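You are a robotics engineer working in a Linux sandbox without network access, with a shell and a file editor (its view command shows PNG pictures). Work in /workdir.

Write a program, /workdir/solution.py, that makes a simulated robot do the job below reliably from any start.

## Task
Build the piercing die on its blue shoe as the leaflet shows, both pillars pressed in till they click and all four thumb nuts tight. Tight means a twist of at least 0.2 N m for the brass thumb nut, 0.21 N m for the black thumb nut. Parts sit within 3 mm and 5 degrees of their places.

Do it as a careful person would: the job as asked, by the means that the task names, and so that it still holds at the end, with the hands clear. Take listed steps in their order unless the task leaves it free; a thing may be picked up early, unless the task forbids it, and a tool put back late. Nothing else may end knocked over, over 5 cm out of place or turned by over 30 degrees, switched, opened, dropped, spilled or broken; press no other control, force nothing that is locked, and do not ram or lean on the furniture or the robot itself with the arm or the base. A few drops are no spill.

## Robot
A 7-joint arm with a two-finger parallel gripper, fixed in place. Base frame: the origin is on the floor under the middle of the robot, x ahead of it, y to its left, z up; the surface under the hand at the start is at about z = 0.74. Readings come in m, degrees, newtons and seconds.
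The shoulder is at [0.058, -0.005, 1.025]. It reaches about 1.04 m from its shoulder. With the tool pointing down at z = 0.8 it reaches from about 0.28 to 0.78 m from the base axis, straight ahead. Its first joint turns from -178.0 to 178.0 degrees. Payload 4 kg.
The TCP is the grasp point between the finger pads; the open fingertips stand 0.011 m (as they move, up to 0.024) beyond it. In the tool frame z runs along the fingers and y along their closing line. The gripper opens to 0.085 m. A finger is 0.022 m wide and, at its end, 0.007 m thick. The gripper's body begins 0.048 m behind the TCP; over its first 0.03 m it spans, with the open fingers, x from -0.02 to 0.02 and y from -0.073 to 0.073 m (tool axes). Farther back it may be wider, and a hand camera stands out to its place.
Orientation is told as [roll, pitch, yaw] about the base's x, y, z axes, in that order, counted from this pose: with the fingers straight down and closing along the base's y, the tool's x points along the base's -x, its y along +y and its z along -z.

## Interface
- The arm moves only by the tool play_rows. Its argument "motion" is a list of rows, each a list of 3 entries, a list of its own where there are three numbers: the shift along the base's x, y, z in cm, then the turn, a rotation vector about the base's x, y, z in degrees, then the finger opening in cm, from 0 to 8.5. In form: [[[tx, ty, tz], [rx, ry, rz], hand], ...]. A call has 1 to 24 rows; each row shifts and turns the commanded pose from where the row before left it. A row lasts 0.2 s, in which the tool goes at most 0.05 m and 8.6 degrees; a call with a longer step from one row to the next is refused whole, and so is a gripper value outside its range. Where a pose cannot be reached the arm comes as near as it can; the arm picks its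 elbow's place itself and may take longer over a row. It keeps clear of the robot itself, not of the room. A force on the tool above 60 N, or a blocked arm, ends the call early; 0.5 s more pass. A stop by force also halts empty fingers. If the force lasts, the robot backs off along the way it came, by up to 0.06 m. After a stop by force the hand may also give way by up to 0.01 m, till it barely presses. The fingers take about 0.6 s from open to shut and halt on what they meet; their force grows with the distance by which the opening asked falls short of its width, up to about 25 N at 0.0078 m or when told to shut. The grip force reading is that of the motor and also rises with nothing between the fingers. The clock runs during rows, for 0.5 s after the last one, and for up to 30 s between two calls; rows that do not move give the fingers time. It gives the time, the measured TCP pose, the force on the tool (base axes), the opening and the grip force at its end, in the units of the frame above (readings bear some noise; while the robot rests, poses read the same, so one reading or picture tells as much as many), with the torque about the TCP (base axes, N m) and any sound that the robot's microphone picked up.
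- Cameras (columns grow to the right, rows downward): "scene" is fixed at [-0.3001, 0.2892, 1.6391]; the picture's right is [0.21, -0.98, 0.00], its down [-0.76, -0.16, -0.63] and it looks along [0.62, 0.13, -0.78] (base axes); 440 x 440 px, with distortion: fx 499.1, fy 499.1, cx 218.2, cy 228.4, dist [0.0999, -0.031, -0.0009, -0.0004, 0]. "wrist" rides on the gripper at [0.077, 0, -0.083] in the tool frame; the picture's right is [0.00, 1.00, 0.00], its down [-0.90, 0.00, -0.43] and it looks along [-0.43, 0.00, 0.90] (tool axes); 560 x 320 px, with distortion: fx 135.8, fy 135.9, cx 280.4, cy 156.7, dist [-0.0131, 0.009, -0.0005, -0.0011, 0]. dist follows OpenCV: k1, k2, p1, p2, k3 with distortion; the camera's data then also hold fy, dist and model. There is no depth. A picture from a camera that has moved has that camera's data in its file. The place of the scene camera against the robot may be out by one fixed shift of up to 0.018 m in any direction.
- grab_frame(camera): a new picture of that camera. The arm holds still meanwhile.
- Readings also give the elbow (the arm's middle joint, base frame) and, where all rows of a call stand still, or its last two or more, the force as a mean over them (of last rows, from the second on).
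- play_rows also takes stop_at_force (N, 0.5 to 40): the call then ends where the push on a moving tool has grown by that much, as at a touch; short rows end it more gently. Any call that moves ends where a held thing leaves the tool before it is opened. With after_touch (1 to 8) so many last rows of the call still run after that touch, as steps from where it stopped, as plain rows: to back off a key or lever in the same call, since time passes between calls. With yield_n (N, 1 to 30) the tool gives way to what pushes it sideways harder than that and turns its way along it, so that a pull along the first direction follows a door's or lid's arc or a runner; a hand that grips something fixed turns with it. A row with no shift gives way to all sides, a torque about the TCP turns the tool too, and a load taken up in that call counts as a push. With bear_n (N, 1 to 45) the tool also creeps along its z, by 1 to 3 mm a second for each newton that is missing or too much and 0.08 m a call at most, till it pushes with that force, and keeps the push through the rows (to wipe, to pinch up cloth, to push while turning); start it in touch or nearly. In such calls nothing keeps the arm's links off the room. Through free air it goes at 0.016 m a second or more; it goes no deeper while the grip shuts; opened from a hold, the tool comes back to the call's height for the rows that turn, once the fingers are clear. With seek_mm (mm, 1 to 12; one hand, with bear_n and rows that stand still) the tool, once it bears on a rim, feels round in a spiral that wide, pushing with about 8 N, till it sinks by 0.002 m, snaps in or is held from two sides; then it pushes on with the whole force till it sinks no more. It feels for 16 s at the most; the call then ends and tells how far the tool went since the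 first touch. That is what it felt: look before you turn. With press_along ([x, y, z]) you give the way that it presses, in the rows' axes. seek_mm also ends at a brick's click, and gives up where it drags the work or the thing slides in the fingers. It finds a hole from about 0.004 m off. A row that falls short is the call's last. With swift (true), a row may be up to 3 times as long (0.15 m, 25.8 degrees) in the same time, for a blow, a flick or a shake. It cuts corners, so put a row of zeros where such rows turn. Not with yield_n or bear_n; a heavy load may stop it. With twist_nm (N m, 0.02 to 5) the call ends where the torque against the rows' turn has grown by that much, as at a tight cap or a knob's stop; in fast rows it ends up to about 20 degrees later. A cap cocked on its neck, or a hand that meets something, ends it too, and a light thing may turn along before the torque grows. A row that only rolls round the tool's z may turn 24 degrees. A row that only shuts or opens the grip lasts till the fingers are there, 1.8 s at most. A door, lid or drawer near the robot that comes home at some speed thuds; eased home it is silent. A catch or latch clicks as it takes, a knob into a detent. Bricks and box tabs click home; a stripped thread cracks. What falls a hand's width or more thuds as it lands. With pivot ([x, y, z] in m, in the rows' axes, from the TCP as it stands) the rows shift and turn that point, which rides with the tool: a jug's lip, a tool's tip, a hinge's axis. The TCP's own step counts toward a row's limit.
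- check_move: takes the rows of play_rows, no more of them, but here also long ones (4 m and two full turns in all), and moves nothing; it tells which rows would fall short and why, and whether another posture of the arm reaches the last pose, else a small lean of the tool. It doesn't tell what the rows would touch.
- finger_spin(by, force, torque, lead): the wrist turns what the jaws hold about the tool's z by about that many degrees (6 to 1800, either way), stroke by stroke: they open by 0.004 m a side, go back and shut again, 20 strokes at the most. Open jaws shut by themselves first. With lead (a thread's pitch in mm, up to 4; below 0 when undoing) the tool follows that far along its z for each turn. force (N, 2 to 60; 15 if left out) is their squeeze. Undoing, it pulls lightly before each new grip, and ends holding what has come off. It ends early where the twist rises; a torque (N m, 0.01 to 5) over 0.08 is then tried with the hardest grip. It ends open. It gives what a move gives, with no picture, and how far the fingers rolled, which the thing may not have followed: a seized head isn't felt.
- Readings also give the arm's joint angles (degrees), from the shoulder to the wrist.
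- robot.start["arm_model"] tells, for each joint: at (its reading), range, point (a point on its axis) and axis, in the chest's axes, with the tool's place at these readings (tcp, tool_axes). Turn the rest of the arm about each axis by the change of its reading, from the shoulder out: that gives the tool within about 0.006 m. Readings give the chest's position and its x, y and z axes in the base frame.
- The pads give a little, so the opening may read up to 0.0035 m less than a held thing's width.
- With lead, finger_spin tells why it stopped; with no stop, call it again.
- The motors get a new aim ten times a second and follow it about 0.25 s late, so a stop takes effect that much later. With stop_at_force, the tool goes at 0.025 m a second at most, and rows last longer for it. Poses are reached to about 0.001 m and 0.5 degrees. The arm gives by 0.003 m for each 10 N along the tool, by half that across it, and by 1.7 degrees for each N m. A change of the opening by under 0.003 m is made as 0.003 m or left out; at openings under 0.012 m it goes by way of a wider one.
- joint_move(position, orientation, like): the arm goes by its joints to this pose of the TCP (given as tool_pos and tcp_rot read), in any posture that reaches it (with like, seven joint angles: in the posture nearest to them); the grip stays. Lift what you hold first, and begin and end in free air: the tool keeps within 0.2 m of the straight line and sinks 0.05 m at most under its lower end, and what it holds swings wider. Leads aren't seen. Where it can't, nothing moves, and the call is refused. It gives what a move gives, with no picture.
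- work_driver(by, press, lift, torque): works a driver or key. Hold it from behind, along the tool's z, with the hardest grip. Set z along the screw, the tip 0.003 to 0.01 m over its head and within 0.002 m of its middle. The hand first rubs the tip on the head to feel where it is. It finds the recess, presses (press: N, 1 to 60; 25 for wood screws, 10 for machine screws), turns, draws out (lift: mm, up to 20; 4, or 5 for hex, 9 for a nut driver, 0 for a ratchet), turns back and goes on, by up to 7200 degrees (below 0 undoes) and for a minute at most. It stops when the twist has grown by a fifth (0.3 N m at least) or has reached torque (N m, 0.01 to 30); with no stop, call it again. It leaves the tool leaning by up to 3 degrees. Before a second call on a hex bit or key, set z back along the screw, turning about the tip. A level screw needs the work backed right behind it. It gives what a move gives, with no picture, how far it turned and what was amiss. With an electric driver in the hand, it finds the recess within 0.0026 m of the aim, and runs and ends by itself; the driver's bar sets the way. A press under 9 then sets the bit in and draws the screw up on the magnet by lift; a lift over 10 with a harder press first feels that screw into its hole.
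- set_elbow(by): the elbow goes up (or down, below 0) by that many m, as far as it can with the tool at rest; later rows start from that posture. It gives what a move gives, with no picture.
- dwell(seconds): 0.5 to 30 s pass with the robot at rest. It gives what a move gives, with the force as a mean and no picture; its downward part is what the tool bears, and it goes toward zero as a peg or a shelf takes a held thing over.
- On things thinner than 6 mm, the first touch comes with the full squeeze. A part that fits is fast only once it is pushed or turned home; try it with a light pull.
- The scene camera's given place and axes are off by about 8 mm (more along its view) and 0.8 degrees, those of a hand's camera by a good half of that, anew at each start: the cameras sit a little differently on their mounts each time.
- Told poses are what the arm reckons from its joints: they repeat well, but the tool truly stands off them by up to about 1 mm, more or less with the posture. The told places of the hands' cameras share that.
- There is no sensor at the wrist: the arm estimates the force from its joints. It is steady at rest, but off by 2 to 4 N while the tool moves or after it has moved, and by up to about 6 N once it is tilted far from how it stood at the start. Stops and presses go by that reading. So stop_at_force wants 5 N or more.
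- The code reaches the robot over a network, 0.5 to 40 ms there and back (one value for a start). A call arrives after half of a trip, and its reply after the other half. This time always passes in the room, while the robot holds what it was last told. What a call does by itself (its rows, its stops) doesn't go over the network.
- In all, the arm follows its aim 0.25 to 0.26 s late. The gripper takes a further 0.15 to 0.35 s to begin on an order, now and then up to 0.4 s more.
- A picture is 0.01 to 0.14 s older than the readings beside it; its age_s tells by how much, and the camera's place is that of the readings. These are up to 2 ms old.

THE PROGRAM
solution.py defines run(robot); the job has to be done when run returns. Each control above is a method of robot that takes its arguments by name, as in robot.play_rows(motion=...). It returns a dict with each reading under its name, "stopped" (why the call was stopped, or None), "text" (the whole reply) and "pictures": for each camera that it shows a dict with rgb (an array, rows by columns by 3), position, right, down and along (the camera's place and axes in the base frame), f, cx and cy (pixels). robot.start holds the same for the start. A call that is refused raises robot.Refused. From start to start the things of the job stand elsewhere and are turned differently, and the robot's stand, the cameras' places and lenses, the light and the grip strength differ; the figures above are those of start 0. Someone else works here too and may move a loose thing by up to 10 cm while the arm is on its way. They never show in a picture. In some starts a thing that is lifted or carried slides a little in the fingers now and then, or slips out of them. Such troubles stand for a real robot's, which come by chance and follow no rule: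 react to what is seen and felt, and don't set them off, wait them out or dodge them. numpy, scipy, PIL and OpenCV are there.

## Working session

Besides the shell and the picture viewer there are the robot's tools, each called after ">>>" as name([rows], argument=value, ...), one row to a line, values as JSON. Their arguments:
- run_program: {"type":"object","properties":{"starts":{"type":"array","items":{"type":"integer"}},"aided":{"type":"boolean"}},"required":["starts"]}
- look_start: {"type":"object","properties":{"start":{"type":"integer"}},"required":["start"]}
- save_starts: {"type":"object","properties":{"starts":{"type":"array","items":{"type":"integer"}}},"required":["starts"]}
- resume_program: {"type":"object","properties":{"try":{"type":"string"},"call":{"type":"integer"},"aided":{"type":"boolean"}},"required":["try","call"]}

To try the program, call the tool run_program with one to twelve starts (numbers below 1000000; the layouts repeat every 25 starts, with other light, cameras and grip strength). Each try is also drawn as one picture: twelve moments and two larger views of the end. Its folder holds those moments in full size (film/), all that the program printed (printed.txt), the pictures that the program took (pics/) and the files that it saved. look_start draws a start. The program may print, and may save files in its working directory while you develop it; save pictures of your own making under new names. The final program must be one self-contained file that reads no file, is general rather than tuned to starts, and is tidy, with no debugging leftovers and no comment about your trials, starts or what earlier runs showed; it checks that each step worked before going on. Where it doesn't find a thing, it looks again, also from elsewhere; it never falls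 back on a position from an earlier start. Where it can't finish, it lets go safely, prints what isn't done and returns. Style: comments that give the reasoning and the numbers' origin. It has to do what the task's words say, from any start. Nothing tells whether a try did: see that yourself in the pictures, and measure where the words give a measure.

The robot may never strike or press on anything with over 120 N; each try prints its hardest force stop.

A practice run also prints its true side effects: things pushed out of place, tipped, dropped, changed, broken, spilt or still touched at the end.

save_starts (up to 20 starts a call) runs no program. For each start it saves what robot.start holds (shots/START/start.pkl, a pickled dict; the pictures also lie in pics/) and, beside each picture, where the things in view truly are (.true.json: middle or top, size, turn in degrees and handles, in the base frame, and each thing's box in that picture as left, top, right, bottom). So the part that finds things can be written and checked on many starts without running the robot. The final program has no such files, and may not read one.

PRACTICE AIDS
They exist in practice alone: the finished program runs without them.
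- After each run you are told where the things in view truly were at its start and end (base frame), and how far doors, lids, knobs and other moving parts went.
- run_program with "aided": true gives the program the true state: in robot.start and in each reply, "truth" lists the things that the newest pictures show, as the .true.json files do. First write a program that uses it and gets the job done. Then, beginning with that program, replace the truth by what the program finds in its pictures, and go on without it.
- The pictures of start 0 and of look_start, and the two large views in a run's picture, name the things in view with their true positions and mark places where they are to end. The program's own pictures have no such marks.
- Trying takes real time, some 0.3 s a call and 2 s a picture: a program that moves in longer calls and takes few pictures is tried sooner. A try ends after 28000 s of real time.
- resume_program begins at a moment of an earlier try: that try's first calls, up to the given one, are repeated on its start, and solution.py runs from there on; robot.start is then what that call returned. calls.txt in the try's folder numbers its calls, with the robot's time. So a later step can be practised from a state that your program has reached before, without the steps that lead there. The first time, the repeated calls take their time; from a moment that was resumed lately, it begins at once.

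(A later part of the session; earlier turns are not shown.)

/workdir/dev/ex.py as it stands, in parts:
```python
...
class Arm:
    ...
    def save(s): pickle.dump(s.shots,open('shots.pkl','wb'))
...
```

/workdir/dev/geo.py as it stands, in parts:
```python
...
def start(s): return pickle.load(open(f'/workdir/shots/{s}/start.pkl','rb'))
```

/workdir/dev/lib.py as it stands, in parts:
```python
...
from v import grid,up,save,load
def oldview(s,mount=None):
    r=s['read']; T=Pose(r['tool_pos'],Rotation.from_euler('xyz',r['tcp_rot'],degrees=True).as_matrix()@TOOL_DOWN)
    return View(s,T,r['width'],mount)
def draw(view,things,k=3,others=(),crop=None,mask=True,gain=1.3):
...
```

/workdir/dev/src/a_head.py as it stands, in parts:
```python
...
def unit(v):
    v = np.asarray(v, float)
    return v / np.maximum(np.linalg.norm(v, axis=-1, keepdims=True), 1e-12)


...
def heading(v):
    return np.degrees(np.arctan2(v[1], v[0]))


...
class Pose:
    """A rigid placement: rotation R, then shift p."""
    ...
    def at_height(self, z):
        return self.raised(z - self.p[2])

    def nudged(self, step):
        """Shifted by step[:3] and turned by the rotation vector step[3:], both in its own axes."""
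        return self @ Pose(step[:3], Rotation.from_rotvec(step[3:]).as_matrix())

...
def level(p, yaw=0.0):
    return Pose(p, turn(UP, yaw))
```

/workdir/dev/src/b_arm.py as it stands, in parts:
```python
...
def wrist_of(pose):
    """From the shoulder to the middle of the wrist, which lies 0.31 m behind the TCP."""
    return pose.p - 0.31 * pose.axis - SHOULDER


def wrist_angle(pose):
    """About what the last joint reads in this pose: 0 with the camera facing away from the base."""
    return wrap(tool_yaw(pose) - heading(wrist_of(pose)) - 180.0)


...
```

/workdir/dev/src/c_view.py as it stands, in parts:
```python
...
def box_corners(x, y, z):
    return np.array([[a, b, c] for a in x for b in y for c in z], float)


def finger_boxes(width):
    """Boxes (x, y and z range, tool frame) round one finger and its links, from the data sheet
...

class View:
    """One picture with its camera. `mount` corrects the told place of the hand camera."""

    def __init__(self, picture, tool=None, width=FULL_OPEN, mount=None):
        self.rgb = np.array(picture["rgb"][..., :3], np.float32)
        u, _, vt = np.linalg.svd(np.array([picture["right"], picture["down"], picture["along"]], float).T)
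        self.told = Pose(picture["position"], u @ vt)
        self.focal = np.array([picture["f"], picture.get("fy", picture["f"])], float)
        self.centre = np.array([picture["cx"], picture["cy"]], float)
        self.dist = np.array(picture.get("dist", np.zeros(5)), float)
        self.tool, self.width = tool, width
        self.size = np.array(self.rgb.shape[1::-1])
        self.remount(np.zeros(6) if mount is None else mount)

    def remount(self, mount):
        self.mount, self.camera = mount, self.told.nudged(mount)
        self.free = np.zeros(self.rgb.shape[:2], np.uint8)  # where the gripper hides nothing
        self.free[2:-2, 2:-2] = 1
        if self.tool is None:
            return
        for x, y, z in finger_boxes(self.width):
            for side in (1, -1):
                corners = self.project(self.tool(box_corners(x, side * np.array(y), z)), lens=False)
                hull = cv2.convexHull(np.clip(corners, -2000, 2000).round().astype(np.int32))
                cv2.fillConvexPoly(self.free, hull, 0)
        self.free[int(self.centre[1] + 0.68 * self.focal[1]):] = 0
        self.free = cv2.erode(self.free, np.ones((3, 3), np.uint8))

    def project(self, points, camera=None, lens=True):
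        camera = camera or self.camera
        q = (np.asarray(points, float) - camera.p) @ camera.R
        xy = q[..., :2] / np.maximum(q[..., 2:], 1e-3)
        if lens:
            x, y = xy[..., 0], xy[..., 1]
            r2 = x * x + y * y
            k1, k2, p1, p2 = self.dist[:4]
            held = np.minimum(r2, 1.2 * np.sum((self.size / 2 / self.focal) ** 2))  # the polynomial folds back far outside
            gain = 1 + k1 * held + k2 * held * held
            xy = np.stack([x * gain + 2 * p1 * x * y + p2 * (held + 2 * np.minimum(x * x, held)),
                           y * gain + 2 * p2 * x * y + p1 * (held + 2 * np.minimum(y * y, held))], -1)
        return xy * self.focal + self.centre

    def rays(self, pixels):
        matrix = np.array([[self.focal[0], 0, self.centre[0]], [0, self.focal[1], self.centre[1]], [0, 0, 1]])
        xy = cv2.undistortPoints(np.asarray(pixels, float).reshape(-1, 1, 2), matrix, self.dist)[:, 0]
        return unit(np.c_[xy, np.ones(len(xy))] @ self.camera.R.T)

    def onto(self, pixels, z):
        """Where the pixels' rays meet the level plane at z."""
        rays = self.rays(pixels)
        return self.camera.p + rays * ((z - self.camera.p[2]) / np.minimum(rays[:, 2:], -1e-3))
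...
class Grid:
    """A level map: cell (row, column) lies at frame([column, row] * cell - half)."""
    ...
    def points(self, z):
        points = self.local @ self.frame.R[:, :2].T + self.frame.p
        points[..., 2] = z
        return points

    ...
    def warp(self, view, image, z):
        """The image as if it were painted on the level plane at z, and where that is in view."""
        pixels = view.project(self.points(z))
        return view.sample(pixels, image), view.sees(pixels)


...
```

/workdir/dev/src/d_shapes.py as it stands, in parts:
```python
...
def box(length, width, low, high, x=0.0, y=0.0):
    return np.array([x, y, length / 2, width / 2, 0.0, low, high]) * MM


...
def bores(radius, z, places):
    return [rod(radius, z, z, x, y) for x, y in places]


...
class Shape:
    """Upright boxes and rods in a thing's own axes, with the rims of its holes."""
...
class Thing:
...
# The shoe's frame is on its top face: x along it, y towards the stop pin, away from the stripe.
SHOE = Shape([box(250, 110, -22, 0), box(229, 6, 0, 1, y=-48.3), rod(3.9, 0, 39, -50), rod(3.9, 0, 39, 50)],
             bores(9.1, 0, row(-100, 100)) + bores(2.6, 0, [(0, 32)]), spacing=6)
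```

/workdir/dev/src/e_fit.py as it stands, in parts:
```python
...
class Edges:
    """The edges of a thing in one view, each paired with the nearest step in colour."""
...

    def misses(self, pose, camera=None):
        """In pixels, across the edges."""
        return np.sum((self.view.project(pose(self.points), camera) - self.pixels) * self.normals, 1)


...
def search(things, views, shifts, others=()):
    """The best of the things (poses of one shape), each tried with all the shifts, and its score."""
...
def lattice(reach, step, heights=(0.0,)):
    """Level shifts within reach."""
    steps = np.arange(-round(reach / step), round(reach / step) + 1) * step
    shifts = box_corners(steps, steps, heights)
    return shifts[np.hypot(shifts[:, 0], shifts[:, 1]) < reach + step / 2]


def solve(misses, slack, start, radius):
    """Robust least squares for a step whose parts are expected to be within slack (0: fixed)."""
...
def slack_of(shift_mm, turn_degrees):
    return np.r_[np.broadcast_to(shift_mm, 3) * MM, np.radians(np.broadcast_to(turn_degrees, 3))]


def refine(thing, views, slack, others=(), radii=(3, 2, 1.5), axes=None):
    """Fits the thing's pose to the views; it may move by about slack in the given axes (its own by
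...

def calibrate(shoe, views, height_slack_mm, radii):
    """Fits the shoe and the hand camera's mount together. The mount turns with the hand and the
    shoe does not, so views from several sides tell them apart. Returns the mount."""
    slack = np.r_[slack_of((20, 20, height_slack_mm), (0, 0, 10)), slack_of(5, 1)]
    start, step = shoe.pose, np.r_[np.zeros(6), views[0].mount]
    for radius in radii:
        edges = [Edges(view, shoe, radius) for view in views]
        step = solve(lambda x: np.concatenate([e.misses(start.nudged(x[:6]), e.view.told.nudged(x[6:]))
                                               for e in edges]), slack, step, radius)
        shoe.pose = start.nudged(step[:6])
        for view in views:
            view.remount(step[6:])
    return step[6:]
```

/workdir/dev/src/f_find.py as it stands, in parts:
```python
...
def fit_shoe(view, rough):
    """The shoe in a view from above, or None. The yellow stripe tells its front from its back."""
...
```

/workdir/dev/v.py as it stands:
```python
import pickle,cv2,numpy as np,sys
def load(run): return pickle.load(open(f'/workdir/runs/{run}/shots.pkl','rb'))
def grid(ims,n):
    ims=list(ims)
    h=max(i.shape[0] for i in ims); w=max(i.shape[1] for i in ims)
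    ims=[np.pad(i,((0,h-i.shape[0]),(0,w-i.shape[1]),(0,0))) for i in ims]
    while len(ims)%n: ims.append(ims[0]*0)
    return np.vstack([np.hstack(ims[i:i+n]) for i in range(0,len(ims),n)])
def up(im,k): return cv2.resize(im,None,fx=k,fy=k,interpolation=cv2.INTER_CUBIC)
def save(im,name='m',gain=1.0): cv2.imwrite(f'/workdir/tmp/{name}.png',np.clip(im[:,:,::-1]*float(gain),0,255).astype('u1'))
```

```bash
cd /workdir && for d in runs/015_*; do echo $d $(grep -E "clock|end" $d/log.txt | awk '{print $1,$2,substr($4,6,6)}') $(grep -c SHORT $d/log.txt) $(grep -c "no view" $d/log.txt) $(grep cal $d/log.txt | tail -1); done
```

```text
runs/015_start1 0 0 90727. 48 44 90771. 0 0 26 25 cal [-0.0021 -0.0005 0.0042 -0.0024 0.0328 -0.0506] [0.3848 0.4201 0.774 ] -41.46458240959358
runs/015_start10 0 0 90678. 50 47 90725. 0 0 27 26 cal [-0.0021 0.0007 -0.0018 -0.0039 0.009 0.0083] [0.5139 0.0696 0.7736] -90.48907254619192
runs/015_start11 0 0 90677. 51 49 90726. 0 0 28 27 cal [ 0.0042 0.0018 0.0059 0.0077 -0.0119 0.0179] [0.5141 0.0706 0.7729] -90.87115947597515
runs/015_start12 0 0 90700. 48 46 90746. 0 0 26 25 cal [-0.0013 0.0008 -0.0016 0.0043 -0.0107 0.0471] [0.4213 0.4552 0.7737] -47.62463242788657
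runs/015_start13 0 0 90678. out of ached out of ached out of ached out of ached out of ached out of ached out of ached out of ached out of ached out of ached 30 35 90713. 10 0 16 18 cal [0.0075 0.0004 0. 0.0062 0.0028 0.0002] [0.4233 0.3782 0.9498] -45.45020745842441
runs/015_start2 0 0 90701. 50 48 90749. 0 0 27 27 cal [-0.0022 -0.0028 0.0054 -0.0038 0.0048 -0.0134] [0.4915 0.3785 0.7737] -44.46779754961359
runs/015_start3 0 0 90700. 51 49 90749. 0 0 28 28 cal [-0.0008 -0. 0.0034 -0.0039 0.0049 -0.012 ] [ 0.5143 -0.0794 0.7737] -89.4719145437657
runs/015_start30 0 0 90725. 55 49 90774. 0 0 32 29 cal [ 0.0001 0.0034 -0.0047 0.0064 -0.0018 -0.0027] [ 0.5108 -0.132 0.7739] -90.32733958601484
runs/015_start4 0 0 90728. 55 48 90775. 0 0 32 29 cal [-0.0022 0.0018 -0.0008 -0.0002 -0.0055 0.0069] [ 0.5149 -0.1297 0.7732] -90.81881656930454
runs/015_start6 0 0 90699. 56 51 90750. 0 0 34 30 cal [-0.0009 -0.0045 0.0054 -0.0172 -0.0208 0.0519] [ 0.5208 -0.1241 0.7737] -93.31612450384915
runs/015_start7 0 0 90725. 48 42 90767. 0 0 26 24 cal [ 0.0015 0.0006 -0.0042 -0.004 -0.0067 -0.0017] [0.4194 0.4496 0.7732] -45.13652646446242
runs/015_start9 0 0 90679. 56 50 90729. 0 0 33 29 cal [ 0.0026 0.0015 -0.004 0.0025 0.0155 -0.0439] [ 0.5113 -0.132 0.7733] -87.62270508207577
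```

```bash
cd /workdir && cut -c1-520 runs/015_start13/log.txt | head -24; python3 -c "
import pickle
d=pickle.load(open('/workdir/shots/13/start.pkl','rb')); print(d['tool_pos'],d['joint angles'])"
```

```text
0 0 clock 1798090678.6518655
4 4 SHORT time: 4.3
tool_pos: [0.4184, 0.2992, 0.9956]
tcp_rot: [0.3, 0.5, -114.2]
wrist_force: [0.4, -0.7, 0.5]
torque: [0.24, 0.1, 0.07]
width: 0.085
grip_force: 0.0
joint angles: [175.2, -50.6, 91.1, 87.7, 51.0, 90.3, -17.0]
elbow: [0.381, -0.0151, 1.2971]
out of reach, approached as far as the arm can: row 15 (row 15: joint 1 at its end (1 is at the shoulder); short by 0.014 m and 4.0 degrees)
joints al
4 6 shoe 1.2179354429244995 1.2258936166763306 (array([0.41639047, 0.38188946, 0.78098894]), np.float64(-45.178311000285724))
6 8 SHORT time: 6.3
tool_pos: [0.4197, 0.2995, 0.9968]
tcp_rot: [0.3, 0.4, -115.1]
wrist_force: [-0.1, -0.6, -0.3]
torque: [0.11, -0.03, 0.03]
width: 0.085
grip_force: 0.0
joint angles: [175.4, -50.4, 91.4, 87.3, 50.8, 90.3, -17.5]
elbow: [0.38, -0.014, 1.2981]
out of reach, approached as far as the arm can: row 2 (row 2: joint 1 at its end (1 is at the shoulder); short by 0.008 m and 7.0 degrees)
joints al
[0.4602, 0.0028, 1.0243] [126.5, -42.2, 86.3, 96.1, 42.2, 87.9, 136.6]
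```

```bash
cd /workdir/dev && python3 -c "
from lib import *
for s in range(40):
    d=pickle.load(open(f'/workdir/shots/{s}/start.pkl','rb')); j=np.array(d['joint angles'])
    if abs(j[2])>40 or j[1]<0: print(s,round(heading(d['tool_pos'])),d['tool_pos'],j.round())
for r in ('015_start3','015_start4','015_start12'):
    for s in load(r):
        v=oldview(s); print(r[4:],s['tag'],round(heading(wrist_of(v.tool))),round(wrist_angle(v.tool)),round(v.tool.tilt),np.round(s['read']['joint angles']).astype(int))
"
```

```text
0 15 [0.4347, 0.1189, 1.0477] [-27.  23. -64.  91.  21.  79. 141.]
3 16 [0.4413, 0.1285, 1.0736] [-25.  24. -65.  85.  22.  84. 140.]
4 -10 [0.5197, -0.0911, 1.0338] [  17.   26.   46.   82.  -19.   80. -152.]
11 21 [0.4038, 0.1566, 1.0221] [-12.  16. -47.  97.  13.  72. 142.]
13 0 [0.4602, 0.0028, 1.0243] [126. -42.  86.  96.  42.  88. 137.]
20 13 [0.4479, 0.1049, 1.0953] [-30.  25. -69.  82.  23.  89. 142.]
23 5 [0.4583, 0.0408, 1.0673] [-43.  42. -94.  87.  42.  95. 132.]
25 21 [0.4456, 0.168, 1.0323] [ -9.  23. -47.  89.  17.  76. 140.]
36 -9 [0.5272, -0.0854, 1.026] [  17.   27.   45.   81.  -19.   79. -152.]
37 20 [0.4068, 0.1472, 1.0088] [-14.  17. -48.  99.  14.  69. 143.]
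38 18 [0.4579, 0.1515, 1.0298] [-13.  24. -50.  88.  19.  77. 141.]
start3 first -10 12 180 [-24  17 -18  98   6  66   7]
start3 cal -2 -128 180 [   2   37    8   90   -6   53 -122]
start3 cal -2 -47 180 [-14  28 -14 109  10  44 -55]
start3 cal -16 47 180 [-42  32 -36 108  25  48  24]
start3 cal -17 127 180 [-47  50 -55  88  43  65  94]
start3 survey -21 22 180 [-40  36 -30  84  19  66   7]
start3 survey -41 41 180 [-52  52 -28  52  22  81  30]
start3 survey -58 59 180 [-79  33 -32  89  19  63  43]
start3 survey -37 37 180 [-70  13 -38 119  11  51  26]
start3 survey 8 -7 180 [-40   4 -49 128   4  49 -10]
start3 survey 46 -45 180 [  6  22 -51 113  20  55 -67]
start3 survey 29 -28 180 [  5  42 -43  78  29  71 -50]
start3 survey 4 -4 180 [-25  36 -46  92  28  65 -28]
start4 first -18 16 180 [-11  16  10  99  -3  66  20]
start4 cal -8 -127 180 [  10   41   32   88  -25   57 -107]
start4 cal -9 -47 180 [ -2  28  12 108  -8  44 -38]
start4 cal -22 47 180 [-30  29 -10 107   7  44  41]
start4 cal -23 128 180 [-41  43 -30  87  24  57 110]
start4 survey -26 26 180 [-25  35   3  80  -2  65  28]
start4 survey -44 43 180 [-44  54   4  43  -3  83  45]
start4 survey -62 61 180 [-60  34   3  82  -2  64  63]
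start4 survey -43 42 180 [-44  13   0 115   0  52  44]
start4 survey -3 2 180 [-17   2 -13 129   1  49   3]
start4 survey 39 -40 180 [ 16  13 -27 118   8  51 -48]
start4 survey 23 -24 180 [ 10  35 -22  82  14  65 -35]
start4 survey -2 1 180 [-17  30 -22  92  13  61 -10]
start12 first 52 -6 180 [ 67  30  25  79 -12  74   5]
start12 cal 58 -126 180 [  77   57   45   62  -38   75 -104]
start12 cal 57 -45 180 [ 74  41  28  87 -22  57 -27]
start12 cal 47 46 180 [50 40  7 86 -5 55 50]
start12 cal 46 126 180 [ 40  53 -13  60  11  68 120]
start12 survey 41 2 180 [ 49  43  17  65 -12  73  10]
start12 survey 21 22 180 [ 27  51  17  50 -14  81  29]
start12 survey 10 32 180 [23 25 20 99 -9 58 42]
start12 survey 40 2 180 [ 50  16  14 112  -4  53   7]
start12 survey 71 -29 180 [ 77  22   8 102  -4  56 -25]
start12 survey 91 -49 180 [ 95  39   7  72  -5  69 -45]
start12 survey 82 -40 170 [ 86  55  10  43  -2  74 -38]
start12 survey 62 -19 180 [ 64  48   7  54  -6  78 -16]
```

```bash
cd /workdir/dev && cat >> lib.py <<'EOF'
def truth(s):
    out=[]
    for k in (s%25,s%25+25):
        for c in('scene','wrist'):
            f=f'/workdir/shots/{k}/pics/000_{c}.true.json'
            if os.path.exists(f):
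                for t in json.load(open(f))['things']:
                    if not any(t['name']==o['name'] and np.linalg.norm(np.subtract(t['centre'],o['centre']))<0.006 for o in out): out.append(t)
    return out
def true_shoe(s):
    pin=[t for t in truth(s) if t['name']=='stop pin'][0]
    return (level(pin['centre'],pin['yaw'])@Pose([0.2,-0.08,0])).at_height(0.774)
EOF
cat > t4.py <<'EOF'
from lib import *
for r in ('015_start1','015_start6','015_start9','015_start12','015_start30','015_start11'):
    S=load(r); T=true_shoe(int(r[9:])); c=pickle.load(open(f'/workdir/runs/{r}/cal.pkl','rb'))
    for sub in (range(13),[0,1,4]+list(range(5,13)),[0,1,4,5,8,9,12]):
        V=[oldview(S[i]) for i in sub]; t=time.time()
        shoe=fit_shoe(V[0],level(c['p'],T.yaw)); z0=shoe.pose.p[2]
        shoe.pose=shoe.pose.at_height(c['p'][2])
        m=np.zeros(6); m[:3]=V[0].told.R.T@UP*(c['p'][2]-z0)
        for v in V: v.remount(m)
        m=calibrate(shoe,V,0.01,(5,4,3,2,1.5,1.5))
        res=[np.median(abs(Edges(v,shoe,1.5).misses(shoe.pose))).round(2) for v in V]
        print(r[4:],(m*1000).round(1),((shoe.pose.p-T.p)*1000).round(1),round(shoe.pose.yaw-T.yaw,2),np.array(res),round(time.time()-t,1))
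EOF
python3 t4.py 2>&1 | grep -v -i warn
```

```text
start1 [ 4.3  1.3  3.7 -3.6  2.6  1.9] [-1.7 -0.   0. ] 0.13 [0.32 0.38 0.38 0.36 0.31 0.3  0.22 0.94 0.56 0.51 0.81 0.33 0.39] 1.8
start1 [-0.9 -0.8  2.  -0.1  1.9  2.2] [-3.4  6.3  0. ] 0.11 [0.45 0.33 0.28 0.29 0.23 0.62 0.48 0.47 0.67 0.34 0.37] 1.8
start1 [-0.8 -2.1  1.5 -5.6  1.5  2.3] [-3.4  6.1  0. ] 0.11 [0.4  0.34 0.28 0.3  0.42 0.44 0.43] 1.4
start6 [ -2.8  -4.2   4.6 -19.2  12.9   3.5] [ 5.6  3.4 -0.3] 0.02 [0.22 0.31 0.25 0.4  0.82 0.45 0.37 0.51 0.5  0.47 0.27 0.51 0.45] 1.8
start6 [-2.7  3.4  6.2  9.9 14.5  3.8] [ 6.1  2.5 -0.3] 0.06 [0.27 0.62 0.47 0.2  0.24 0.65 0.4  0.39 0.34 0.25 0.2 ] 1.5
start6 [-2.5  2.9  5.9  7.5 13.4  3.1] [ 6.   2.6 -0.3] 0.07 [0.28 0.5  0.48 0.22 0.35 0.34 0.19] 1.4
start9 [ 3.6  1.9 -6.2 -1.8 -6.7 -8. ] [-4.4 -1.1 -0.7] -0.03 [0.33 0.17 0.34 0.38 0.18 0.28 0.26 0.53 0.53 0.48 0.58 0.44 0.3 ] 1.7
start9 [ 3.7  1.9 -6.3 -2.  -7.  -8. ] [-4.4 -0.9 -0.7] -0.01 [0.33 0.15 0.18 0.29 0.27 0.48 0.49 0.45 0.56 0.44 0.32] 1.6
start9 [ 3.7  0.6 -6.8 -7.7 -7.7 -7.9] [-4.6 -0.8 -0.7] -0.01 [0.31 0.19 0.18 0.35 0.41 0.41 0.4 ] 1.2
start12 [ 0.5  2.1 -4.2  6.1  1.2  2.4] [-1.2  6.8 -0.3] 0.03 [0.41 0.51 0.43 0.38 0.42 0.28 0.3  0.65 0.44 0.51 0.55 0.32 0.3 ] 1.8
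start12 [ 0.1 -1.5 -5.  -7.7  1.8  2.8] [-1.7  6.9 -0.3] -0.03 [0.38 0.34 0.54 0.36 0.32 0.56 0.47 0.44 0.45 0.39 0.38] 1.8
start12 [  0.1  -4.   -5.9 -17.8   2.2   3.5] [-1.8  6.6 -0.3] -0.02 [0.3  0.37 0.54 0.41 0.39 0.35 0.48] 1.4
start30 [ 1.2  4.2 -7.   4.4 -5.  -9.1] [-4.8 -1.  -0.1] 0.01 [0.22 0.18 0.29 0.29 0.23 0.19 0.27 0.48 0.38 0.41 0.56 0.29 0.25] 1.8
start30 [ 1.3  5.3 -6.9  8.  -5.1 -9.1] [-4.7 -1.1 -0.1] 0.04 [0.24 0.2  0.22 0.19 0.25 0.5  0.33 0.38 0.53 0.29 0.2 ] 1.7
start30 [ 1.   4.4 -7.2  4.4 -4.  -8.7] [-4.9 -1.1 -0.1] 0.06 [0.22 0.19 0.22 0.19 0.35 0.36 0.24] 1.4
start11 [ 4.3  2.2  5.3  8.3 -5.9  4.7] [-0.9  0.7 -1.1] -0.04 [0.19 0.33 0.3  0.35 0.22 0.28 0.34 0.84 0.81 0.45 0.39 0.34 0.33] 1.9
start11 [ 1.1  3.2  4.6 19.3 -7.1  4.8] [ 1.5  4.5 -1.1] -0.05 [0.27 0.3  0.3  0.19 0.29 0.56 0.47 0.33 0.47 0.23 0.22] 1.7
start11 [ 1.4  1.9  4.1 13.9 -8.5  4.4] [ 1.3  4.5 -1.1] -0.05 [0.27 0.27 0.21 0.27 0.38 0.39 0.26] 1.4
```

```bash
cd /workdir/dev && cat > t4.py <<'EOF'
from lib import *
r='015_start1'
S=load(r); T=true_shoe(int(r[9:])); c=pickle.load(open(f'/workdir/runs/{r}/cal.pkl','rb'))
print({k:S[1][k] for k in ('position','right','down','along','f','fy','cx','cy','dist','age_s')})
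V=[oldview(s) for s in S]
for v in V[:6]:
    c=v.tool.inv()@v.told; print((c.p*1000).round(1),Rotation.from_matrix(c.R).as_euler('xyz',degrees=True).round(2))
shoe=fit_shoe(V[0],level(T.p,T.yaw)); print(shoe.pose.p-T.p)
for v in V[:6]:
    s=fit_shoe(v,level(T.p,T.yaw))
    if s: print((1000*(s.pose.p-T.p)).round(1),s.pose.yaw,np.median(abs(Edges(v,s,1.5).misses(s.pose))))
shoe.pose=shoe.pose.at_height(0.774)
m=calibrate(shoe,V,0.01,(5,4,3,2,1.5,1.5))
save(grid([draw(v,[shoe],3,crop=(shoe.pose.p,100)) for v in V[:6]],3))
EOF
python3 t4.py 2>&1 | grep -v -i warn
```

```text
{'position': array([0.3829, 0.4213, 0.946 ]), 'right': array([-0.9228, -0.3855,  0.0015]), 'down': array([-0.3478,  0.8339,  0.4286]), 'along': array([-0.1665,  0.395 , -0.9035]), 'f': 135.8, 'fy': 135.9, 'cx': 280.4, 'cy': 156.7, 'dist': array([-0.0131,  0.009 , -0.0005, -0.0011,  0.    ]), 'age_s': 0.115}
[ 76.2  -0.1 -82.5] [-2.558e+01 -3.000e-02  8.994e+01]
[ 77.2   0.1 -82.8] [-2.548e+01  8.000e-02  8.992e+01]
[ 76.7   0.6 -82.4] [-2.559e+01 -1.000e-02  8.997e+01]
[ 76.4  -0.2 -83. ] [-2.547e+01 -7.000e-02  8.992e+01]
[ 77.   -0.5 -82.4] [-2.538e+01 -4.000e-02  8.997e+01]
[ 76.5   0.  -82.8] [-2.559e+01 -6.000e-02  9.000e+01]
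[-0.00246701  0.00717775  0.00307127]
[-2.5  7.2  3.1] -44.829196666041874 0.2211528839543459
[ 4.8 -1.8  4.1] -44.928393512323275 0.18059924989938506
[0.8 5.6 3.6] -44.94928671907208 0.25530713982881753
[-6.5  3.4  4. ] -44.733376611482036 0.23710766155273294
[-5.4 -4.   3.8] -44.960340514955504 0.25606100447475744
[-2.4  6.5  3.6] -44.75315574845066 0.20794476754963706
```

View /workdir/tmp/m.png

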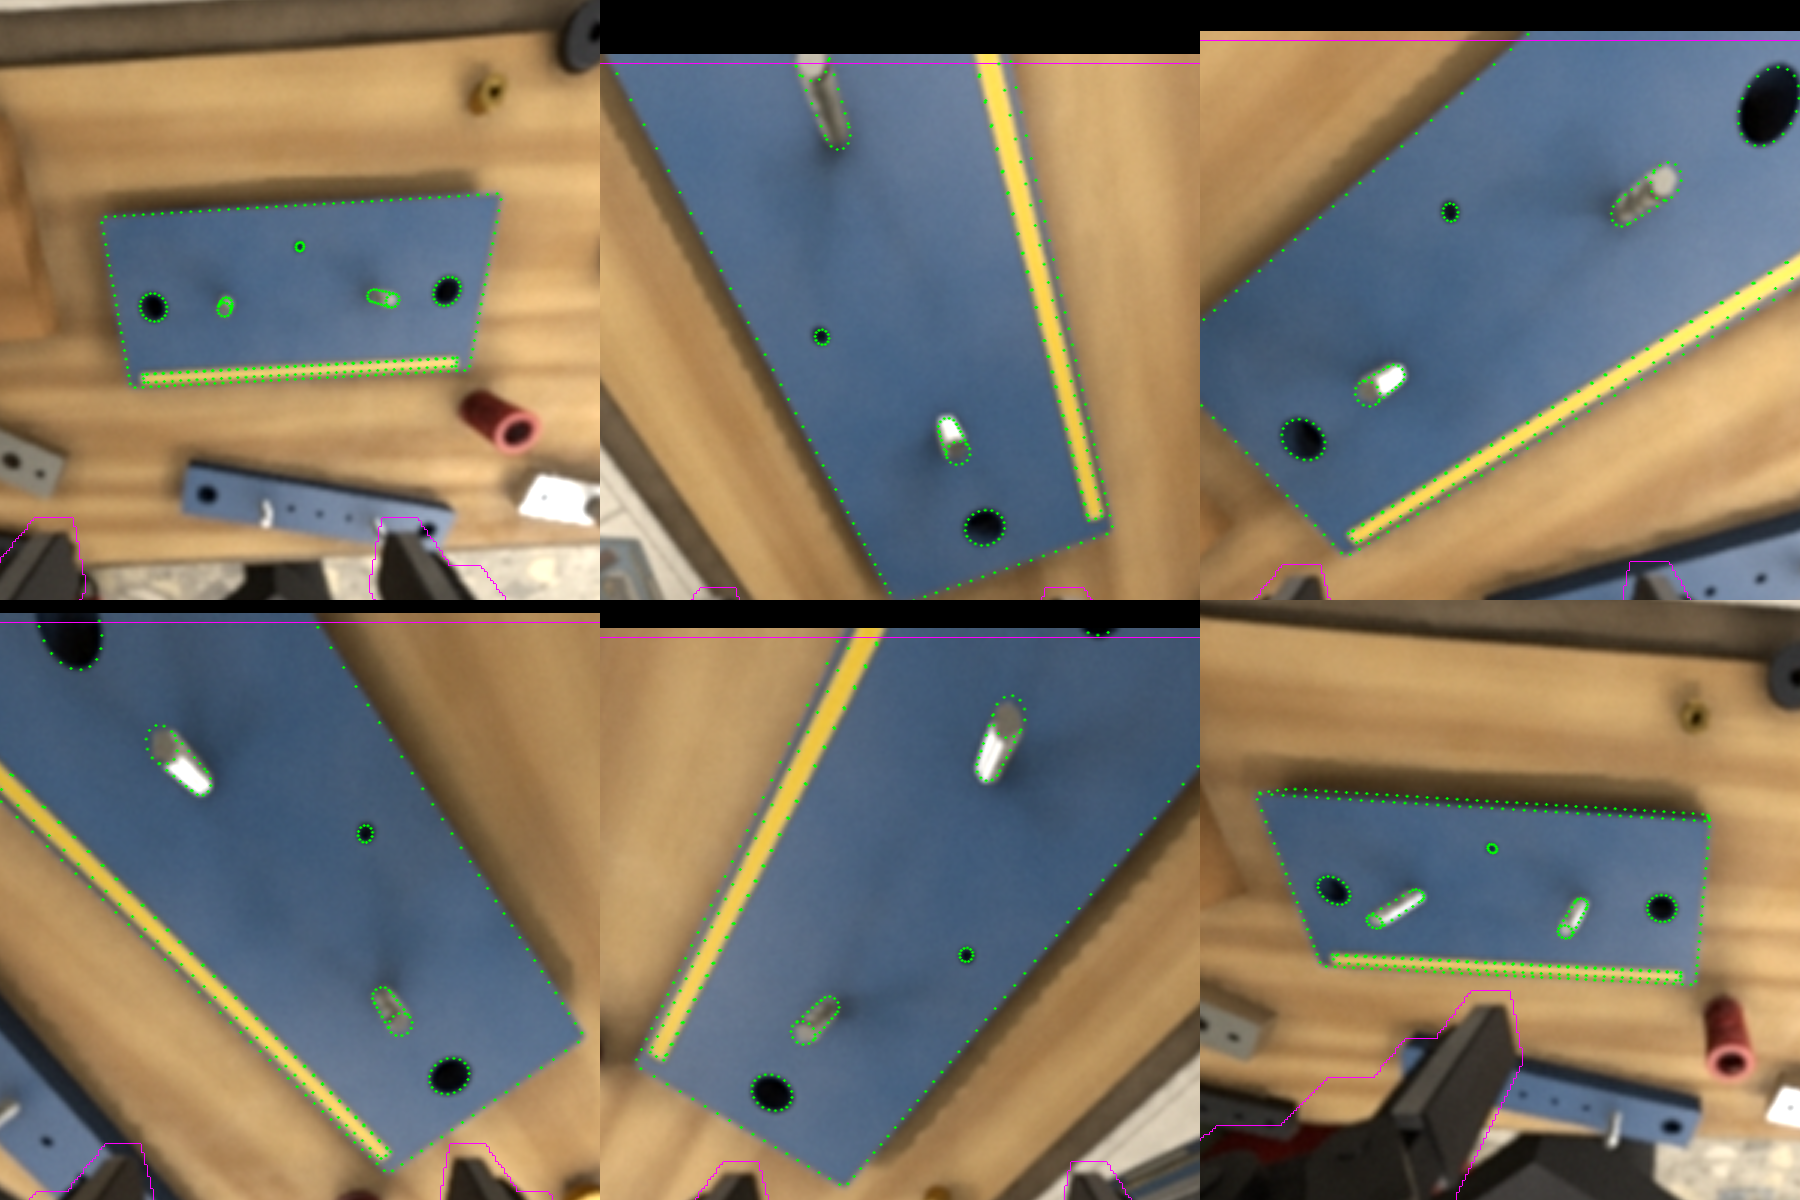

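```bash
cd /workdir/dev && python3 - <<'EOF'
p='/workdir/dev/src/e_fit.py'; s=open(p).read()
old=s[s.index("def calibrate"):]
new='''def calibrate(shoe, views):
    """Fits the shoe's place (its height is known) and the hand camera's mount together, and
    returns the mount. The mount turns with the hand and the shoe does not, so views from
    several sides tell the two apart."""
    slack = np.r_[slack_of((20, 20, 0), (0, 0, 10)), slack_of(5, 1)]
    start, step = shoe.pose, np.r_[np.zeros(6), views[0].mount]
    # Until the mount is known, the shoe seems to be somewhere else in each view.
    seeming = [search([shoe], [view], lattice(0.02, 0.002, np.arange(-3, 4) * 0.003))[0] for view in views]
    edges = [Edges(view, Thing(SHOE, refine(guess, [view], slack_of(4, 1))[0]), 1.5)
             for view, guess in zip(views, seeming)]
    for radius in (30, 8, 3, 1.5, 1.5):
        step = solve(lambda x: np.concatenate([e.misses(start.nudged(x[:6]), e.view.told.nudged(x[6:]))
                                               for e in edges]), slack, step, radius)
        shoe.pose = start.nudged(step[:6])
        for view in views:
            view.remount(step[6:])
        if radius <= 3:
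            edges = [Edges(view, shoe, 1.5) for view in views]
    return step[6:]
'''
s=s.replace(old,new); open(p,'w').write(s)
EOF
cat > t4.py <<'EOF'
from lib import *
print(load('005_start10')[0]['gkeys'])
for r in ('015_start1','015_start6','015_start9','015_start12','015_start30','015_start11'):
    S=load(r); T=true_shoe(int(r[9:])); c=pickle.load(open(f'/workdir/runs/{r}/cal.pkl','rb'))
    for mode,sub in ((0,range(13)),(1,range(13)),(0,[0,1,4,5,8,9,12])):
        V=[oldview(S[i]) for i in sub]; t=time.time()
        if mode:
            rel=[v.tool.inv()@v.told for v in V]; rel=Pose(np.mean([q.p for q in rel],0),Rotation.from_matrix([q.R for q in rel]).mean().as_matrix())
            for v in V: v.told=v.tool@rel; v.remount(np.zeros(6))
        shoe=fit_shoe(V[0],level(c['p'],T.yaw))
        shoe.pose=shoe.pose.at_height(c['p'][2])
        m=calibrate(shoe,V)
        res=[np.median(abs(Edges(v,shoe,1.5).misses(shoe.pose))).round(2) for v in V]
        print(r[4:],mode,(m*1000).round(1),((shoe.pose.p-T.p)*1000).round(1),round(shoe.pose.yaw-T.yaw,2),np.array(res),round(time.time()-t,1))
EOF
python3 t4.py 2>&1 | grep -v -i warn
```

```text
{'stopped': None, 'text': 'taken', 'taken': ''}
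start1 0 [ 4.3  1.3  3.7 -3.5  2.6  1.9] [-1.7 -0.   0. ] 0.13 [0.31 0.39 0.38 0.35 0.32 0.31 0.22 0.91 0.54 0.49 0.78 0.33 0.41] 3.5
start1 1 [ 4.   0.5  3.3 -5.5  3.8  2.3] [-1.2  0.4  0. ] 0.12 [0.34 0.39 0.38 0.31 0.36 0.29 0.22 0.88 0.64 0.47 0.48 0.34 0.42] 3.6
start1 0 [  4.   -0.3   3.  -10.2   3.3   3.1] [-1.9 -0.1  0. ] 0.1 [0.31 0.36 0.32 0.36 0.44 0.44 0.48] 2.2
start6 0 [-1.3  4.1  8.6 -7.2 15.   3.8] [-0.1  1.  -0.3] -0.01 [0.19 0.25 0.22 0.28 0.28 0.25 0.28 0.73 0.87 0.72 0.44 0.3  0.21] 3.6
start6 1 [-1.1  3.9  8.6 -8.7 15.1  3.6] [-0.3  0.7 -0.3] -0.02 [0.16 0.22 0.24 0.26 0.23 0.22 0.28 0.53 0.81 0.51 0.38 0.29 0.24] 3.3
start6 0 [-1.2  4.8  8.3 -4.5 15.2  3.2] [-0.1  1.  -0.3] 0.1 [0.2  0.35 0.32 0.26 0.78 0.46 0.26] 2.1
start9 0 [ 2.2 -4.  -8.  -8.1 -6.6 -8.4] [-0.1  0.3 -0.7] -0.0 [0.3  0.28 0.32 0.27 0.31 0.31 0.26 0.58 0.66 0.53 0.51 0.46 0.37] 3.3
start9 1 [ 2.2 -3.7 -7.9 -8.  -6.2 -8.3] [-0.5  0.2 -0.7] 0.0 [0.27 0.29 0.29 0.27 0.3  0.3  0.33 0.67 0.65 0.59 0.5  0.43 0.36] 3.3
start9 0 [  2.2  -4.9  -8.5 -11.9  -6.7  -7.8] [-0.3  0.3 -0.7] 0.01 [0.3  0.3  0.31 0.37 0.5  0.46 0.39] 2.1
start12 0 [ 5.4  0.8 -3.3 -9.4  2.5  2.9] [ 0.1  0.4 -0.3] -0.0 [0.37 0.39 0.35 0.31 0.33 0.32 0.3  0.9  0.71 0.55 0.43 0.3  0.37] 3.2
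start12 1 [ 5.5  1.2 -3.3 -9.7  2.5  3. ] [-0.2  0.  -0.3] -0.02 [0.27 0.4  0.35 0.35 0.37 0.33 0.35 0.86 0.62 0.69 0.6  0.36 0.36] 3.4
start12 0 [  5.1  -1.4  -4.4 -19.    3.4   4.4] [-0.4  0.2 -0.3] -0.08 [0.35 0.33 0.34 0.41 0.48 0.35 0.49] 2.3
start30 0 [-0.2 -1.4 -8.9 -2.1 -4.4 -9.4] [-0.8 -0.  -0.1] 0.02 [0.2  0.3  0.26 0.32 0.24 0.25 0.28 0.7  0.47 0.43 0.48 0.37 0.33] 3.3
start30 1 [-0.3 -1.7 -9.2 -2.2 -4.8 -9.4] [-0.1  0.2 -0.1] -0.0 [0.19 0.37 0.22 0.28 0.25 0.24 0.27 0.63 0.48 0.4  0.32 0.28 0.28] 3.4
start30 0 [-0.2 -0.5 -8.8  0.9 -3.8 -9.1] [-0.7 -0.1 -0.1] 0.06 [0.19 0.32 0.26 0.21 0.45 0.38 0.29] 2.1
start11 0 [ 4.3  2.2  5.3  8.4 -6.   4.7] [-0.9  0.7 -1.1] -0.04 [0.19 0.33 0.31 0.35 0.22 0.28 0.36 0.82 0.78 0.44 0.4  0.33 0.33] 3.4
start11 1 [ 5.   2.   5.3  7.9 -6.4  4.7] [-0.7 -0.  -1.1] -0.05 [0.22 0.33 0.27 0.32 0.25 0.31 0.29 0.84 0.92 0.35 0.58 0.24 0.33] 3.7
start11 0 [ 4.5  1.8  4.7  6.3 -7.1  5.3] [-1.1  0.8 -1.1] -0.06 [0.22 0.33 0.3  0.37 0.43 0.34 0.37] 2.2
```

```bash
cd /workdir/dev && python3 -c "
from lib import *
for s in (0,1,2,3,6,9,12,30,11):
    p=pickle.load(open(f'/workdir/shots/{s}/start.pkl','rb'))['pictures']['wrist']; print(s,p['f'],p['fy'],p['cx'],p['cy'],p['dist'])
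"
cat > t5.py <<'EOF'
# free-parameter bundle fit of the shoe's dimensions and the lens
from lib import *
import lib
def shoe_of(q): 
    return Shape([box(q[0],q[1],-q[2],0),box(q[3],q[4],0,q[5],y=q[6]),rod(q[7],0,q[8],-50),rod(q[7],0,q[8],50)],bores(q[9],0,row(-100,100))+bores(q[10],0,[(0,q[11])]),spacing=6)
for r in ('015_start1','015_start6','015_start9','015_start12','015_start30','015_start11'):
    S=load(r); T=true_shoe(int(r[9:])); c=pickle.load(open(f'/workdir/runs/{r}/cal.pkl','rb'))
    V=[oldview(s) for s in S]; shoe=fit_shoe(V[0],level(c['p'],T.yaw)); shoe.pose=shoe.pose.at_height(c['p'][2]); m=calibrate(shoe,V)
    f0,c0,d0=V[0].focal.copy(),V[0].centre.copy(),V[0].dist.copy(); start=shoe.pose
    slack=np.r_[slack_of((20,20,0),(0,0,10)),slack_of(5,1),3,3,3,3,0.02,0.005]; step=np.r_[np.zeros(6),m,np.zeros(6)]
    def setl(x):
        for v in V: v.focal=f0+x[12:14]; v.centre=c0+x[14:16]; v.dist=d0+np.r_[x[16:18],0,0,0]
    for it in range(3):
        E=[Edges(v,shoe,1.5) for v in V]
        def ms(x):
            setl(x); return np.concatenate([e.misses(start.nudged(x[:6]),e.view.told.nudged(x[6:12])) for e in E])
        step=solve(ms,slack,step,1.5); setl(step); shoe.pose=start.nudged(step[:6])
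        for v in V: v.remount(step[6:12])
    print(r,(step[6:12]*1000).round(1),step[12:].round(3),np.array([np.median(abs(Edges(v,shoe,1.5).misses(shoe.pose))).round(2) for v in V]))
    # residual by edge group, as outward offsets in mm
    out={}
    for v in V[1:5]:
        e=Edges(v,shoe,1.5); mm=-e.misses(shoe.pose); P=e.points*1000
        for name,sel,d in (('end',(abs(P[:,0])>124.9)&(P[:,2]==0),lambda p:np.sign(p[:,:1])*[1,0,0]),('back',(P[:,1]>54.9)&(P[:,2]==0),lambda p:0*p+[0,1,0]),('front',(P[:,1]<-54.9)&(P[:,2]==0),lambda p:0*p+[0,-1,0]),('s_in',(abs(P[:,1]+45.3)<.01)&(P[:,2]>.9),lambda p:0*p+[0,1,0]),('s_out',(abs(P[:,1]+51.3)<.01)&(P[:,2]>.9),lambda p:0*p+[0,-1,0]),('hole',(abs(abs(P[:,0])-100)<9.2)&(abs(P[:,1])<10),lambda p:unit(p-np.sign(p[:,:1])*[100,0,0])),('pin',np.hypot(P[:,0],P[:,1]-32)<3,lambda p:unit(p-[0,32,0])),('stud',(abs(abs(P[:,0])-50)<4)&(abs(P[:,1])<5)&(P[:,2]>1)&(P[:,2]<38),lambda p:unit((p-np.sign(p[:,:1])*[50,0,0])*[1,1,0]))):
            if sel.any():
                g=np.sum((v.project(shoe.pose(e.points[sel]+d(P[sel])*MM))-v.project(shoe.pose(e.points[sel])))*e.normals[sel],1)
                out.setdefault(name,[]).extend(mm[sel]/g)
    print({k:round(float(np.median(x)),2) for k,x in out.items()})
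EOF
python3 t5.py
```

```text
0 135.8 135.9 280.4 156.7 [-0.0131  0.009  -0.0005 -0.0011  0.    ]
1 135.8 135.9 280.4 156.7 [-0.0131  0.009  -0.0005 -0.0011  0.    ]
2 135.8 135.9 280.4 156.7 [-0.0131  0.009  -0.0005 -0.0011  0.    ]
3 135.8 135.9 280.4 156.7 [-0.0131  0.009  -0.0005 -0.0011  0.    ]
6 135.8 135.9 280.4 156.7 [-0.0131  0.009  -0.0005 -0.0011  0.    ]
9 135.8 135.9 280.4 156.7 [-0.0131  0.009  -0.0005 -0.0011  0.    ]
12 135.8 135.9 280.4 156.7 [-0.0131  0.009  -0.0005 -0.0011  0.    ]
30 135.8 135.9 280.4 156.7 [-0.0131  0.009  -0.0005 -0.0011  0.    ]
11 135.8 135.9 280.4 156.7 [-0.0131  0.009  -0.0005 -0.0011  0.    ]
015_start1 [4.  0.1 6.8 5.3 2.2 2. ] [-1.136e+00 -1.223e+00 -2.770e-01 -1.876e+00 -1.000e-03 -0.000e+00] [0.33 0.25 0.28 0.24 0.27 0.25 0.22 0.49 0.45 0.46 0.41 0.34 0.34]
{'end': -0.44, 'back': 0.24, 'front': 0.2, 's_in': 0.2, 's_out': 0.47, 'hole': -0.15, 'pin': -0.05, 'stud': 0.25}
015_start6 [-1.9  3.2 11.   1.  14.4  3.9] [-0.847 -1.093 -0.634 -1.747 -0.002  0.   ] [0.32 0.24 0.16 0.3  0.19 0.22 0.22 0.58 0.51 0.42 0.37 0.23 0.2 ]
{'end': -0.23, 'back': 0.14, 'front': -0.12, 's_in': 0.0, 's_out': 0.23, 'hole': 0.33, 'pin': 0.33, 'stud': -0.04}
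015_start9 [ 1.7 -5.2 -5.7  0.3 -7.5 -8.3] [-0.701 -0.786 -0.589 -1.907 -0.002  0.   ] [0.35 0.24 0.23 0.27 0.2  0.27 0.23 0.39 0.46 0.42 0.46 0.32 0.29]
{'end': -0.33, 'back': 0.27, 'front': 0.25, 's_in': 0.19, 's_out': 0.4, 'hole': -0.06, 'pin': -0.03, 'stud': 0.08}
015_start12 [ 4.9 -0.6 -0.9 -0.9  1.7  3.1] [-3.960e-01 -4.210e-01 -5.230e-01 -2.009e+00 -4.000e-03  1.000e-03] [0.36 0.24 0.28 0.25 0.26 0.26 0.26 0.43 0.49 0.42 0.37 0.32 0.28]
{'end': -0.25, 'back': 0.24, 'front': 0.32, 's_in': 0.25, 's_out': 0.38, 'hole': -0.22, 'pin': -0.12, 'stud': 0.19}
015_start30 [-1.  -2.6 -7.   4.4 -4.7 -9.2] [-4.690e-01 -5.500e-01 -6.350e-01 -1.626e+00 -1.000e-03 -0.000e+00] [0.26 0.21 0.17 0.26 0.21 0.17 0.23 0.25 0.28 0.32 0.31 0.25 0.22]
{'end': -0.31, 'back': 0.24, 'front': -0.11, 's_in': -0.0, 's_out': 0.23, 'hole': 0.34, 'pin': 0.38, 'stud': -0.44}
015_start11 [ 3.8  1.3  7.2 14.6 -6.8  5.1] [-0.786 -1.05  -0.529 -1.413  0.    -0.   ] [0.3  0.26 0.27 0.26 0.23 0.22 0.28 0.35 0.43 0.32 0.33 0.24 0.27]
{'end': -0.29, 'back': 0.25, 'front': 0.1, 's_in': 0.03, 's_out': 0.38, 'hole': 0.11, 'pin': 0.16, 'stud': 0.2}
```

```bash
cd /workdir/dev && python3 - <<'EOF'
p='/workdir/dev/src/c_view.py'; s=open(p).read()
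old=s[s.index("class View:"):s.index("    def rays(self")]
new='''class View:
    """One picture with its camera. `mount` corrects the told data of the hand camera: its place
    (3), its turn (3), its focal length and the middle of its picture (2)."""

    def __init__(self, picture, tool=None, width=FULL_OPEN, mount=np.zeros(9)):
        self.rgb = np.array(picture["rgb"][..., :3], np.float32)
        u, _, vt = np.linalg.svd(np.array([picture["right"], picture["down"], picture["along"]], float).T)
        self.told = Pose(picture["position"], u @ vt)
        self.lens = np.array([picture["f"], picture.get("fy", picture["f"]), picture["cx"], picture["cy"]], float)
        self.dist = np.array(picture.get("dist", np.zeros(5)), float)
        self.tool, self.width = tool, width
        self.size = np.array(self.rgb.shape[1::-1])
        self.remount(mount)

    def remount(self, mount):
        self.mount, self.camera = mount, self.told.nudged(mount[:6])
        self.focal, self.centre = self.lens[:2] + mount[6], self.lens[2:] + mount[7:]
        self.__dict__.pop("free", None)
        return self

    @functools.cached_property
    def free(self):
        """1 where the gripper hides nothing."""
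        free = np.zeros(self.rgb.shape[:2], np.uint8)
        free[2:-2, 2:-2] = 1
        if self.tool is not None:
            for x, y, z in finger_boxes(self.width):
                for side in (1, -1):
                    corners = self.project(self.tool(box_corners(x, side * np.array(y), z)))
                    cv2.fillConvexPoly(free, cv2.convexHull(np.clip(corners, -2e3, 2e3).round().astype(np.int32)), 0)
            free[int(self.centre[1] + 0.68 * self.focal[1]):] = 0
        return cv2.erode(free, np.ones((3, 3), np.uint8))

    def project(self, points):
        q = (np.asarray(points, float) - self.camera.p) @ self.camera.R
        x, y = np.moveaxis(q[..., :2] / np.maximum(q[..., 2:], 1e-3), -1, 0)
        k1, k2, p1, p2 = self.dist[:4]
        # The lens polynomial folds back far outside the picture, so it is held there.
        r2 = np.minimum(x * x + y * y, 1.2 * np.sum((self.size / 2 / self.focal) ** 2))
        gain = 1 + k1 * r2 + k2 * r2 * r2 + np.clip(2 * (p1 * y + p2 * x), -0.1, 0.1)
        return np.stack([x * gain + p2 * r2, y * gain + p1 * r2], -1) * self.focal + self.centre

'''
s=s.replace(old,new); open(p,'w').write(s)
p='/workdir/dev/src/e_fit.py'; s=open(p).read()
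s=s.replace("def misses(self, pose, camera=None):","def misses(self, pose):").replace("self.view.project(pose(self.points), camera)","self.view.project(pose(self.points))")
old=s[s.index("def calibrate"):]
new='''def calibrate(shoe, views):
    """Fits the shoe's place (its height is known) and the hand camera's mount together, and
    returns the mount. The mount turns with the hand and the shoe does not, so views from
    several sides tell the two apart."""
    def misses(x):
        shoe.pose = start.nudged(x[:6])
        for view in views:
            view.remount(x[6:])
        return np.concatenate([e.misses(shoe.pose) for e in edges])

    slack = np.r_[slack_of((20, 20, 0), (0, 0, 10)), slack_of(5, 1), 1, 1, 1]
    start, step = shoe.pose, np.r_[np.zeros(6), views[0].mount]
    # Until the mount is known, the shoe seems to be somewhere else in each view.
    seeming = [search([shoe], [view], lattice(0.024, 0.002, np.arange(-4, 5) * 0.003))[0] for view in views]
    edges = [Edges(view, Thing(SHOE, refine(guess, [view], slack_of(4, 1))[0]), 1.5)
             for view, guess in zip(views, seeming)]
    for radius in (30, 8, 3, 1.5, 1.5):
        step = solve(misses, slack, step, radius)
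        misses(step)
        if radius <= 3:
            edges = [Edges(view, shoe, 1.5) for view in views]
    return step[6:]
'''
s=s.replace(old,new); open(p,'w').write(s)
p='/workdir/dev/src/d_shapes.py'; s=open(p).read()
s=s.replace("box(229, 6, 0, 1, y=-48.3)","box(229, 6.4, 0, 1, y=-48.4)"); open(p,'w').write(s)
p='/workdir/dev/lib.py'; s=open(p).read()
s=s.replace("def oldview(s,mount=None):","def oldview(s,mount=np.zeros(9)):"); 
s+='''
def survey_of(run):
    S=load(run); c=pickle.load(open(f'/workdir/runs/{run}/cal2.pkl','rb'))
    return [oldview(s,c['mount']) for s in S],Thing(SHOE,Pose(c['p'],c['R'])),S
RUNS=['014_start0']+[f'015_start{i}' for i in (1,2,3,4,30,6,7)]+['014_start8']+[f'015_start{i}' for i in (9,10,11,12)]
def start_of(r): return int(r.split('start')[1])
'''
open(p,'w').write(s)
EOF
cat > t4.py <<'EOF'
from lib import *
for r in RUNS:
    S=load(r); T=true_shoe(start_of(r)); c=pickle.load(open(f'/workdir/runs/{r}/cal.pkl','rb'))
    V=[oldview(s) for s in S]; t=time.time()
    shoe=fit_shoe(V[0],level(c['p'],T.yaw))
    shoe.pose=shoe.pose.at_height(c['p'][2])
    m=calibrate(shoe,V)
    res=[np.median(abs(Edges(v,shoe,1.5).misses(shoe.pose))).round(2) for v in V]
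    print(r[4:],(m[:6]*1000).round(1),m[6:].round(1),((shoe.pose.p-T.p)*1000).round(1),round(shoe.pose.yaw-T.yaw,2),np.mean(res[:7]).round(2),round(time.time()-t,1))
    pickle.dump(dict(mount=m,p=shoe.pose.p,R=shoe.pose.R),open(f'/workdir/runs/{r}/cal2.pkl','wb'))
EOF
python3 t4.py 2>&1 | grep -v -i warn
```

```text
start0 [-3.2  2.1  5.1 -2.2 -0.4  0.8] [-0.4 -0.5 -1.5] [-1.1  0.  -0.4] 0.03 0.22 4.4
start1 [3.9 0.1 5.8 4.8 1.3 1.9] [-0.8 -0.5 -1.9] [-1.6  0.1  0. ] 0.11 0.25 4.2
start2 [-2.1 -3.3  6.   3.2 -3.3 -5.2] [-0.5 -0.5 -1.4] [-0.5  0.5 -0.3] -0.04 0.22 4.3
start3 [-1.4 -0.7  5.2  7.   0.6 -2.9] [-1.  -0.5 -2.1] [-0.7  0.7 -0.3] 0.01 0.22 4.1
start4 [-2.2  1.5 -0.4  5.9 -0.9 -6.1] [-0.1 -0.3 -1.2] [-0.2  0.3 -0.8] 0.02 0.22 4.1
start30 [-1.  -2.6 -7.7  3.8 -4.6 -9.1] [-0.3 -0.6 -1.6] [-0.6 -0.2 -0.1] 0.03 0.23 4.6
start6 [-1.9  3.  10.6  0.7 14.5  3.8] [-0.9 -0.6 -1.8] [ 0.1  0.9 -0.3] 0.05 0.24 4.0
start7 [ 1.3  0.2 -3.7  1.3 -6.8 -4.3] [-0.3 -0.4 -1.1] [-1.5  0.5 -0.8] 0.07 0.2 4.1
start8 [-1.4 -0.4 -5.6  6.1 -3.8  3.1] [-0.9 -0.6 -2.1] [-0.2 -0.1 -0.2] -0.0 0.22 4.4
start9 [ 1.6 -5.2 -5.7  0.9 -7.5 -8.2] [-0.9 -0.6 -2. ] [ 0.   0.2 -0.7] 0.01 0.23 4.1
start10 [-2.3  0.  -0.5  6.1  8.5  1.3] [-0.5 -0.7 -2. ] [-1.2 -0.4 -0.4] -0.09 0.26 4.2
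start11 [ 3.8  1.   7.  14.6 -6.9  5.1] [-0.7 -0.6 -1.6] [-0.8  0.7 -1.1] -0.04 0.25 4.3
start12 [ 4.8 -0.5 -1.1  0.4  1.6  3.1] [-0.8 -0.6 -2.2] [ 0.1  0.5 -0.3] 0.01 0.27 4.3
```

```bash
cd /workdir/dev && cat > t6.py <<'EOF'
from lib import *
ims=[]
for r in RUNS[:8]:
    V,shoe,S=survey_of(r); g=Grid(shoe.pose@level((0,-0.02,0)),(0.48,0.25),0.001)
    acc=0;W=0
    for v in V[5:]:
        im,seen=g.warp(v,v.rgb,0.766); d=np.linalg.norm(g.points(0.766)-v.camera.p,axis=-1); w=seen*(0.25/d)**30
        acc=acc+im*w[...,None]; W=W+w
    ims.append((acc/(W[...,None]+1e-30))[::-1])
save(grid(ims,2),gain=1.2)
EOF
python3 t6.py
```

```text
(no output)
```

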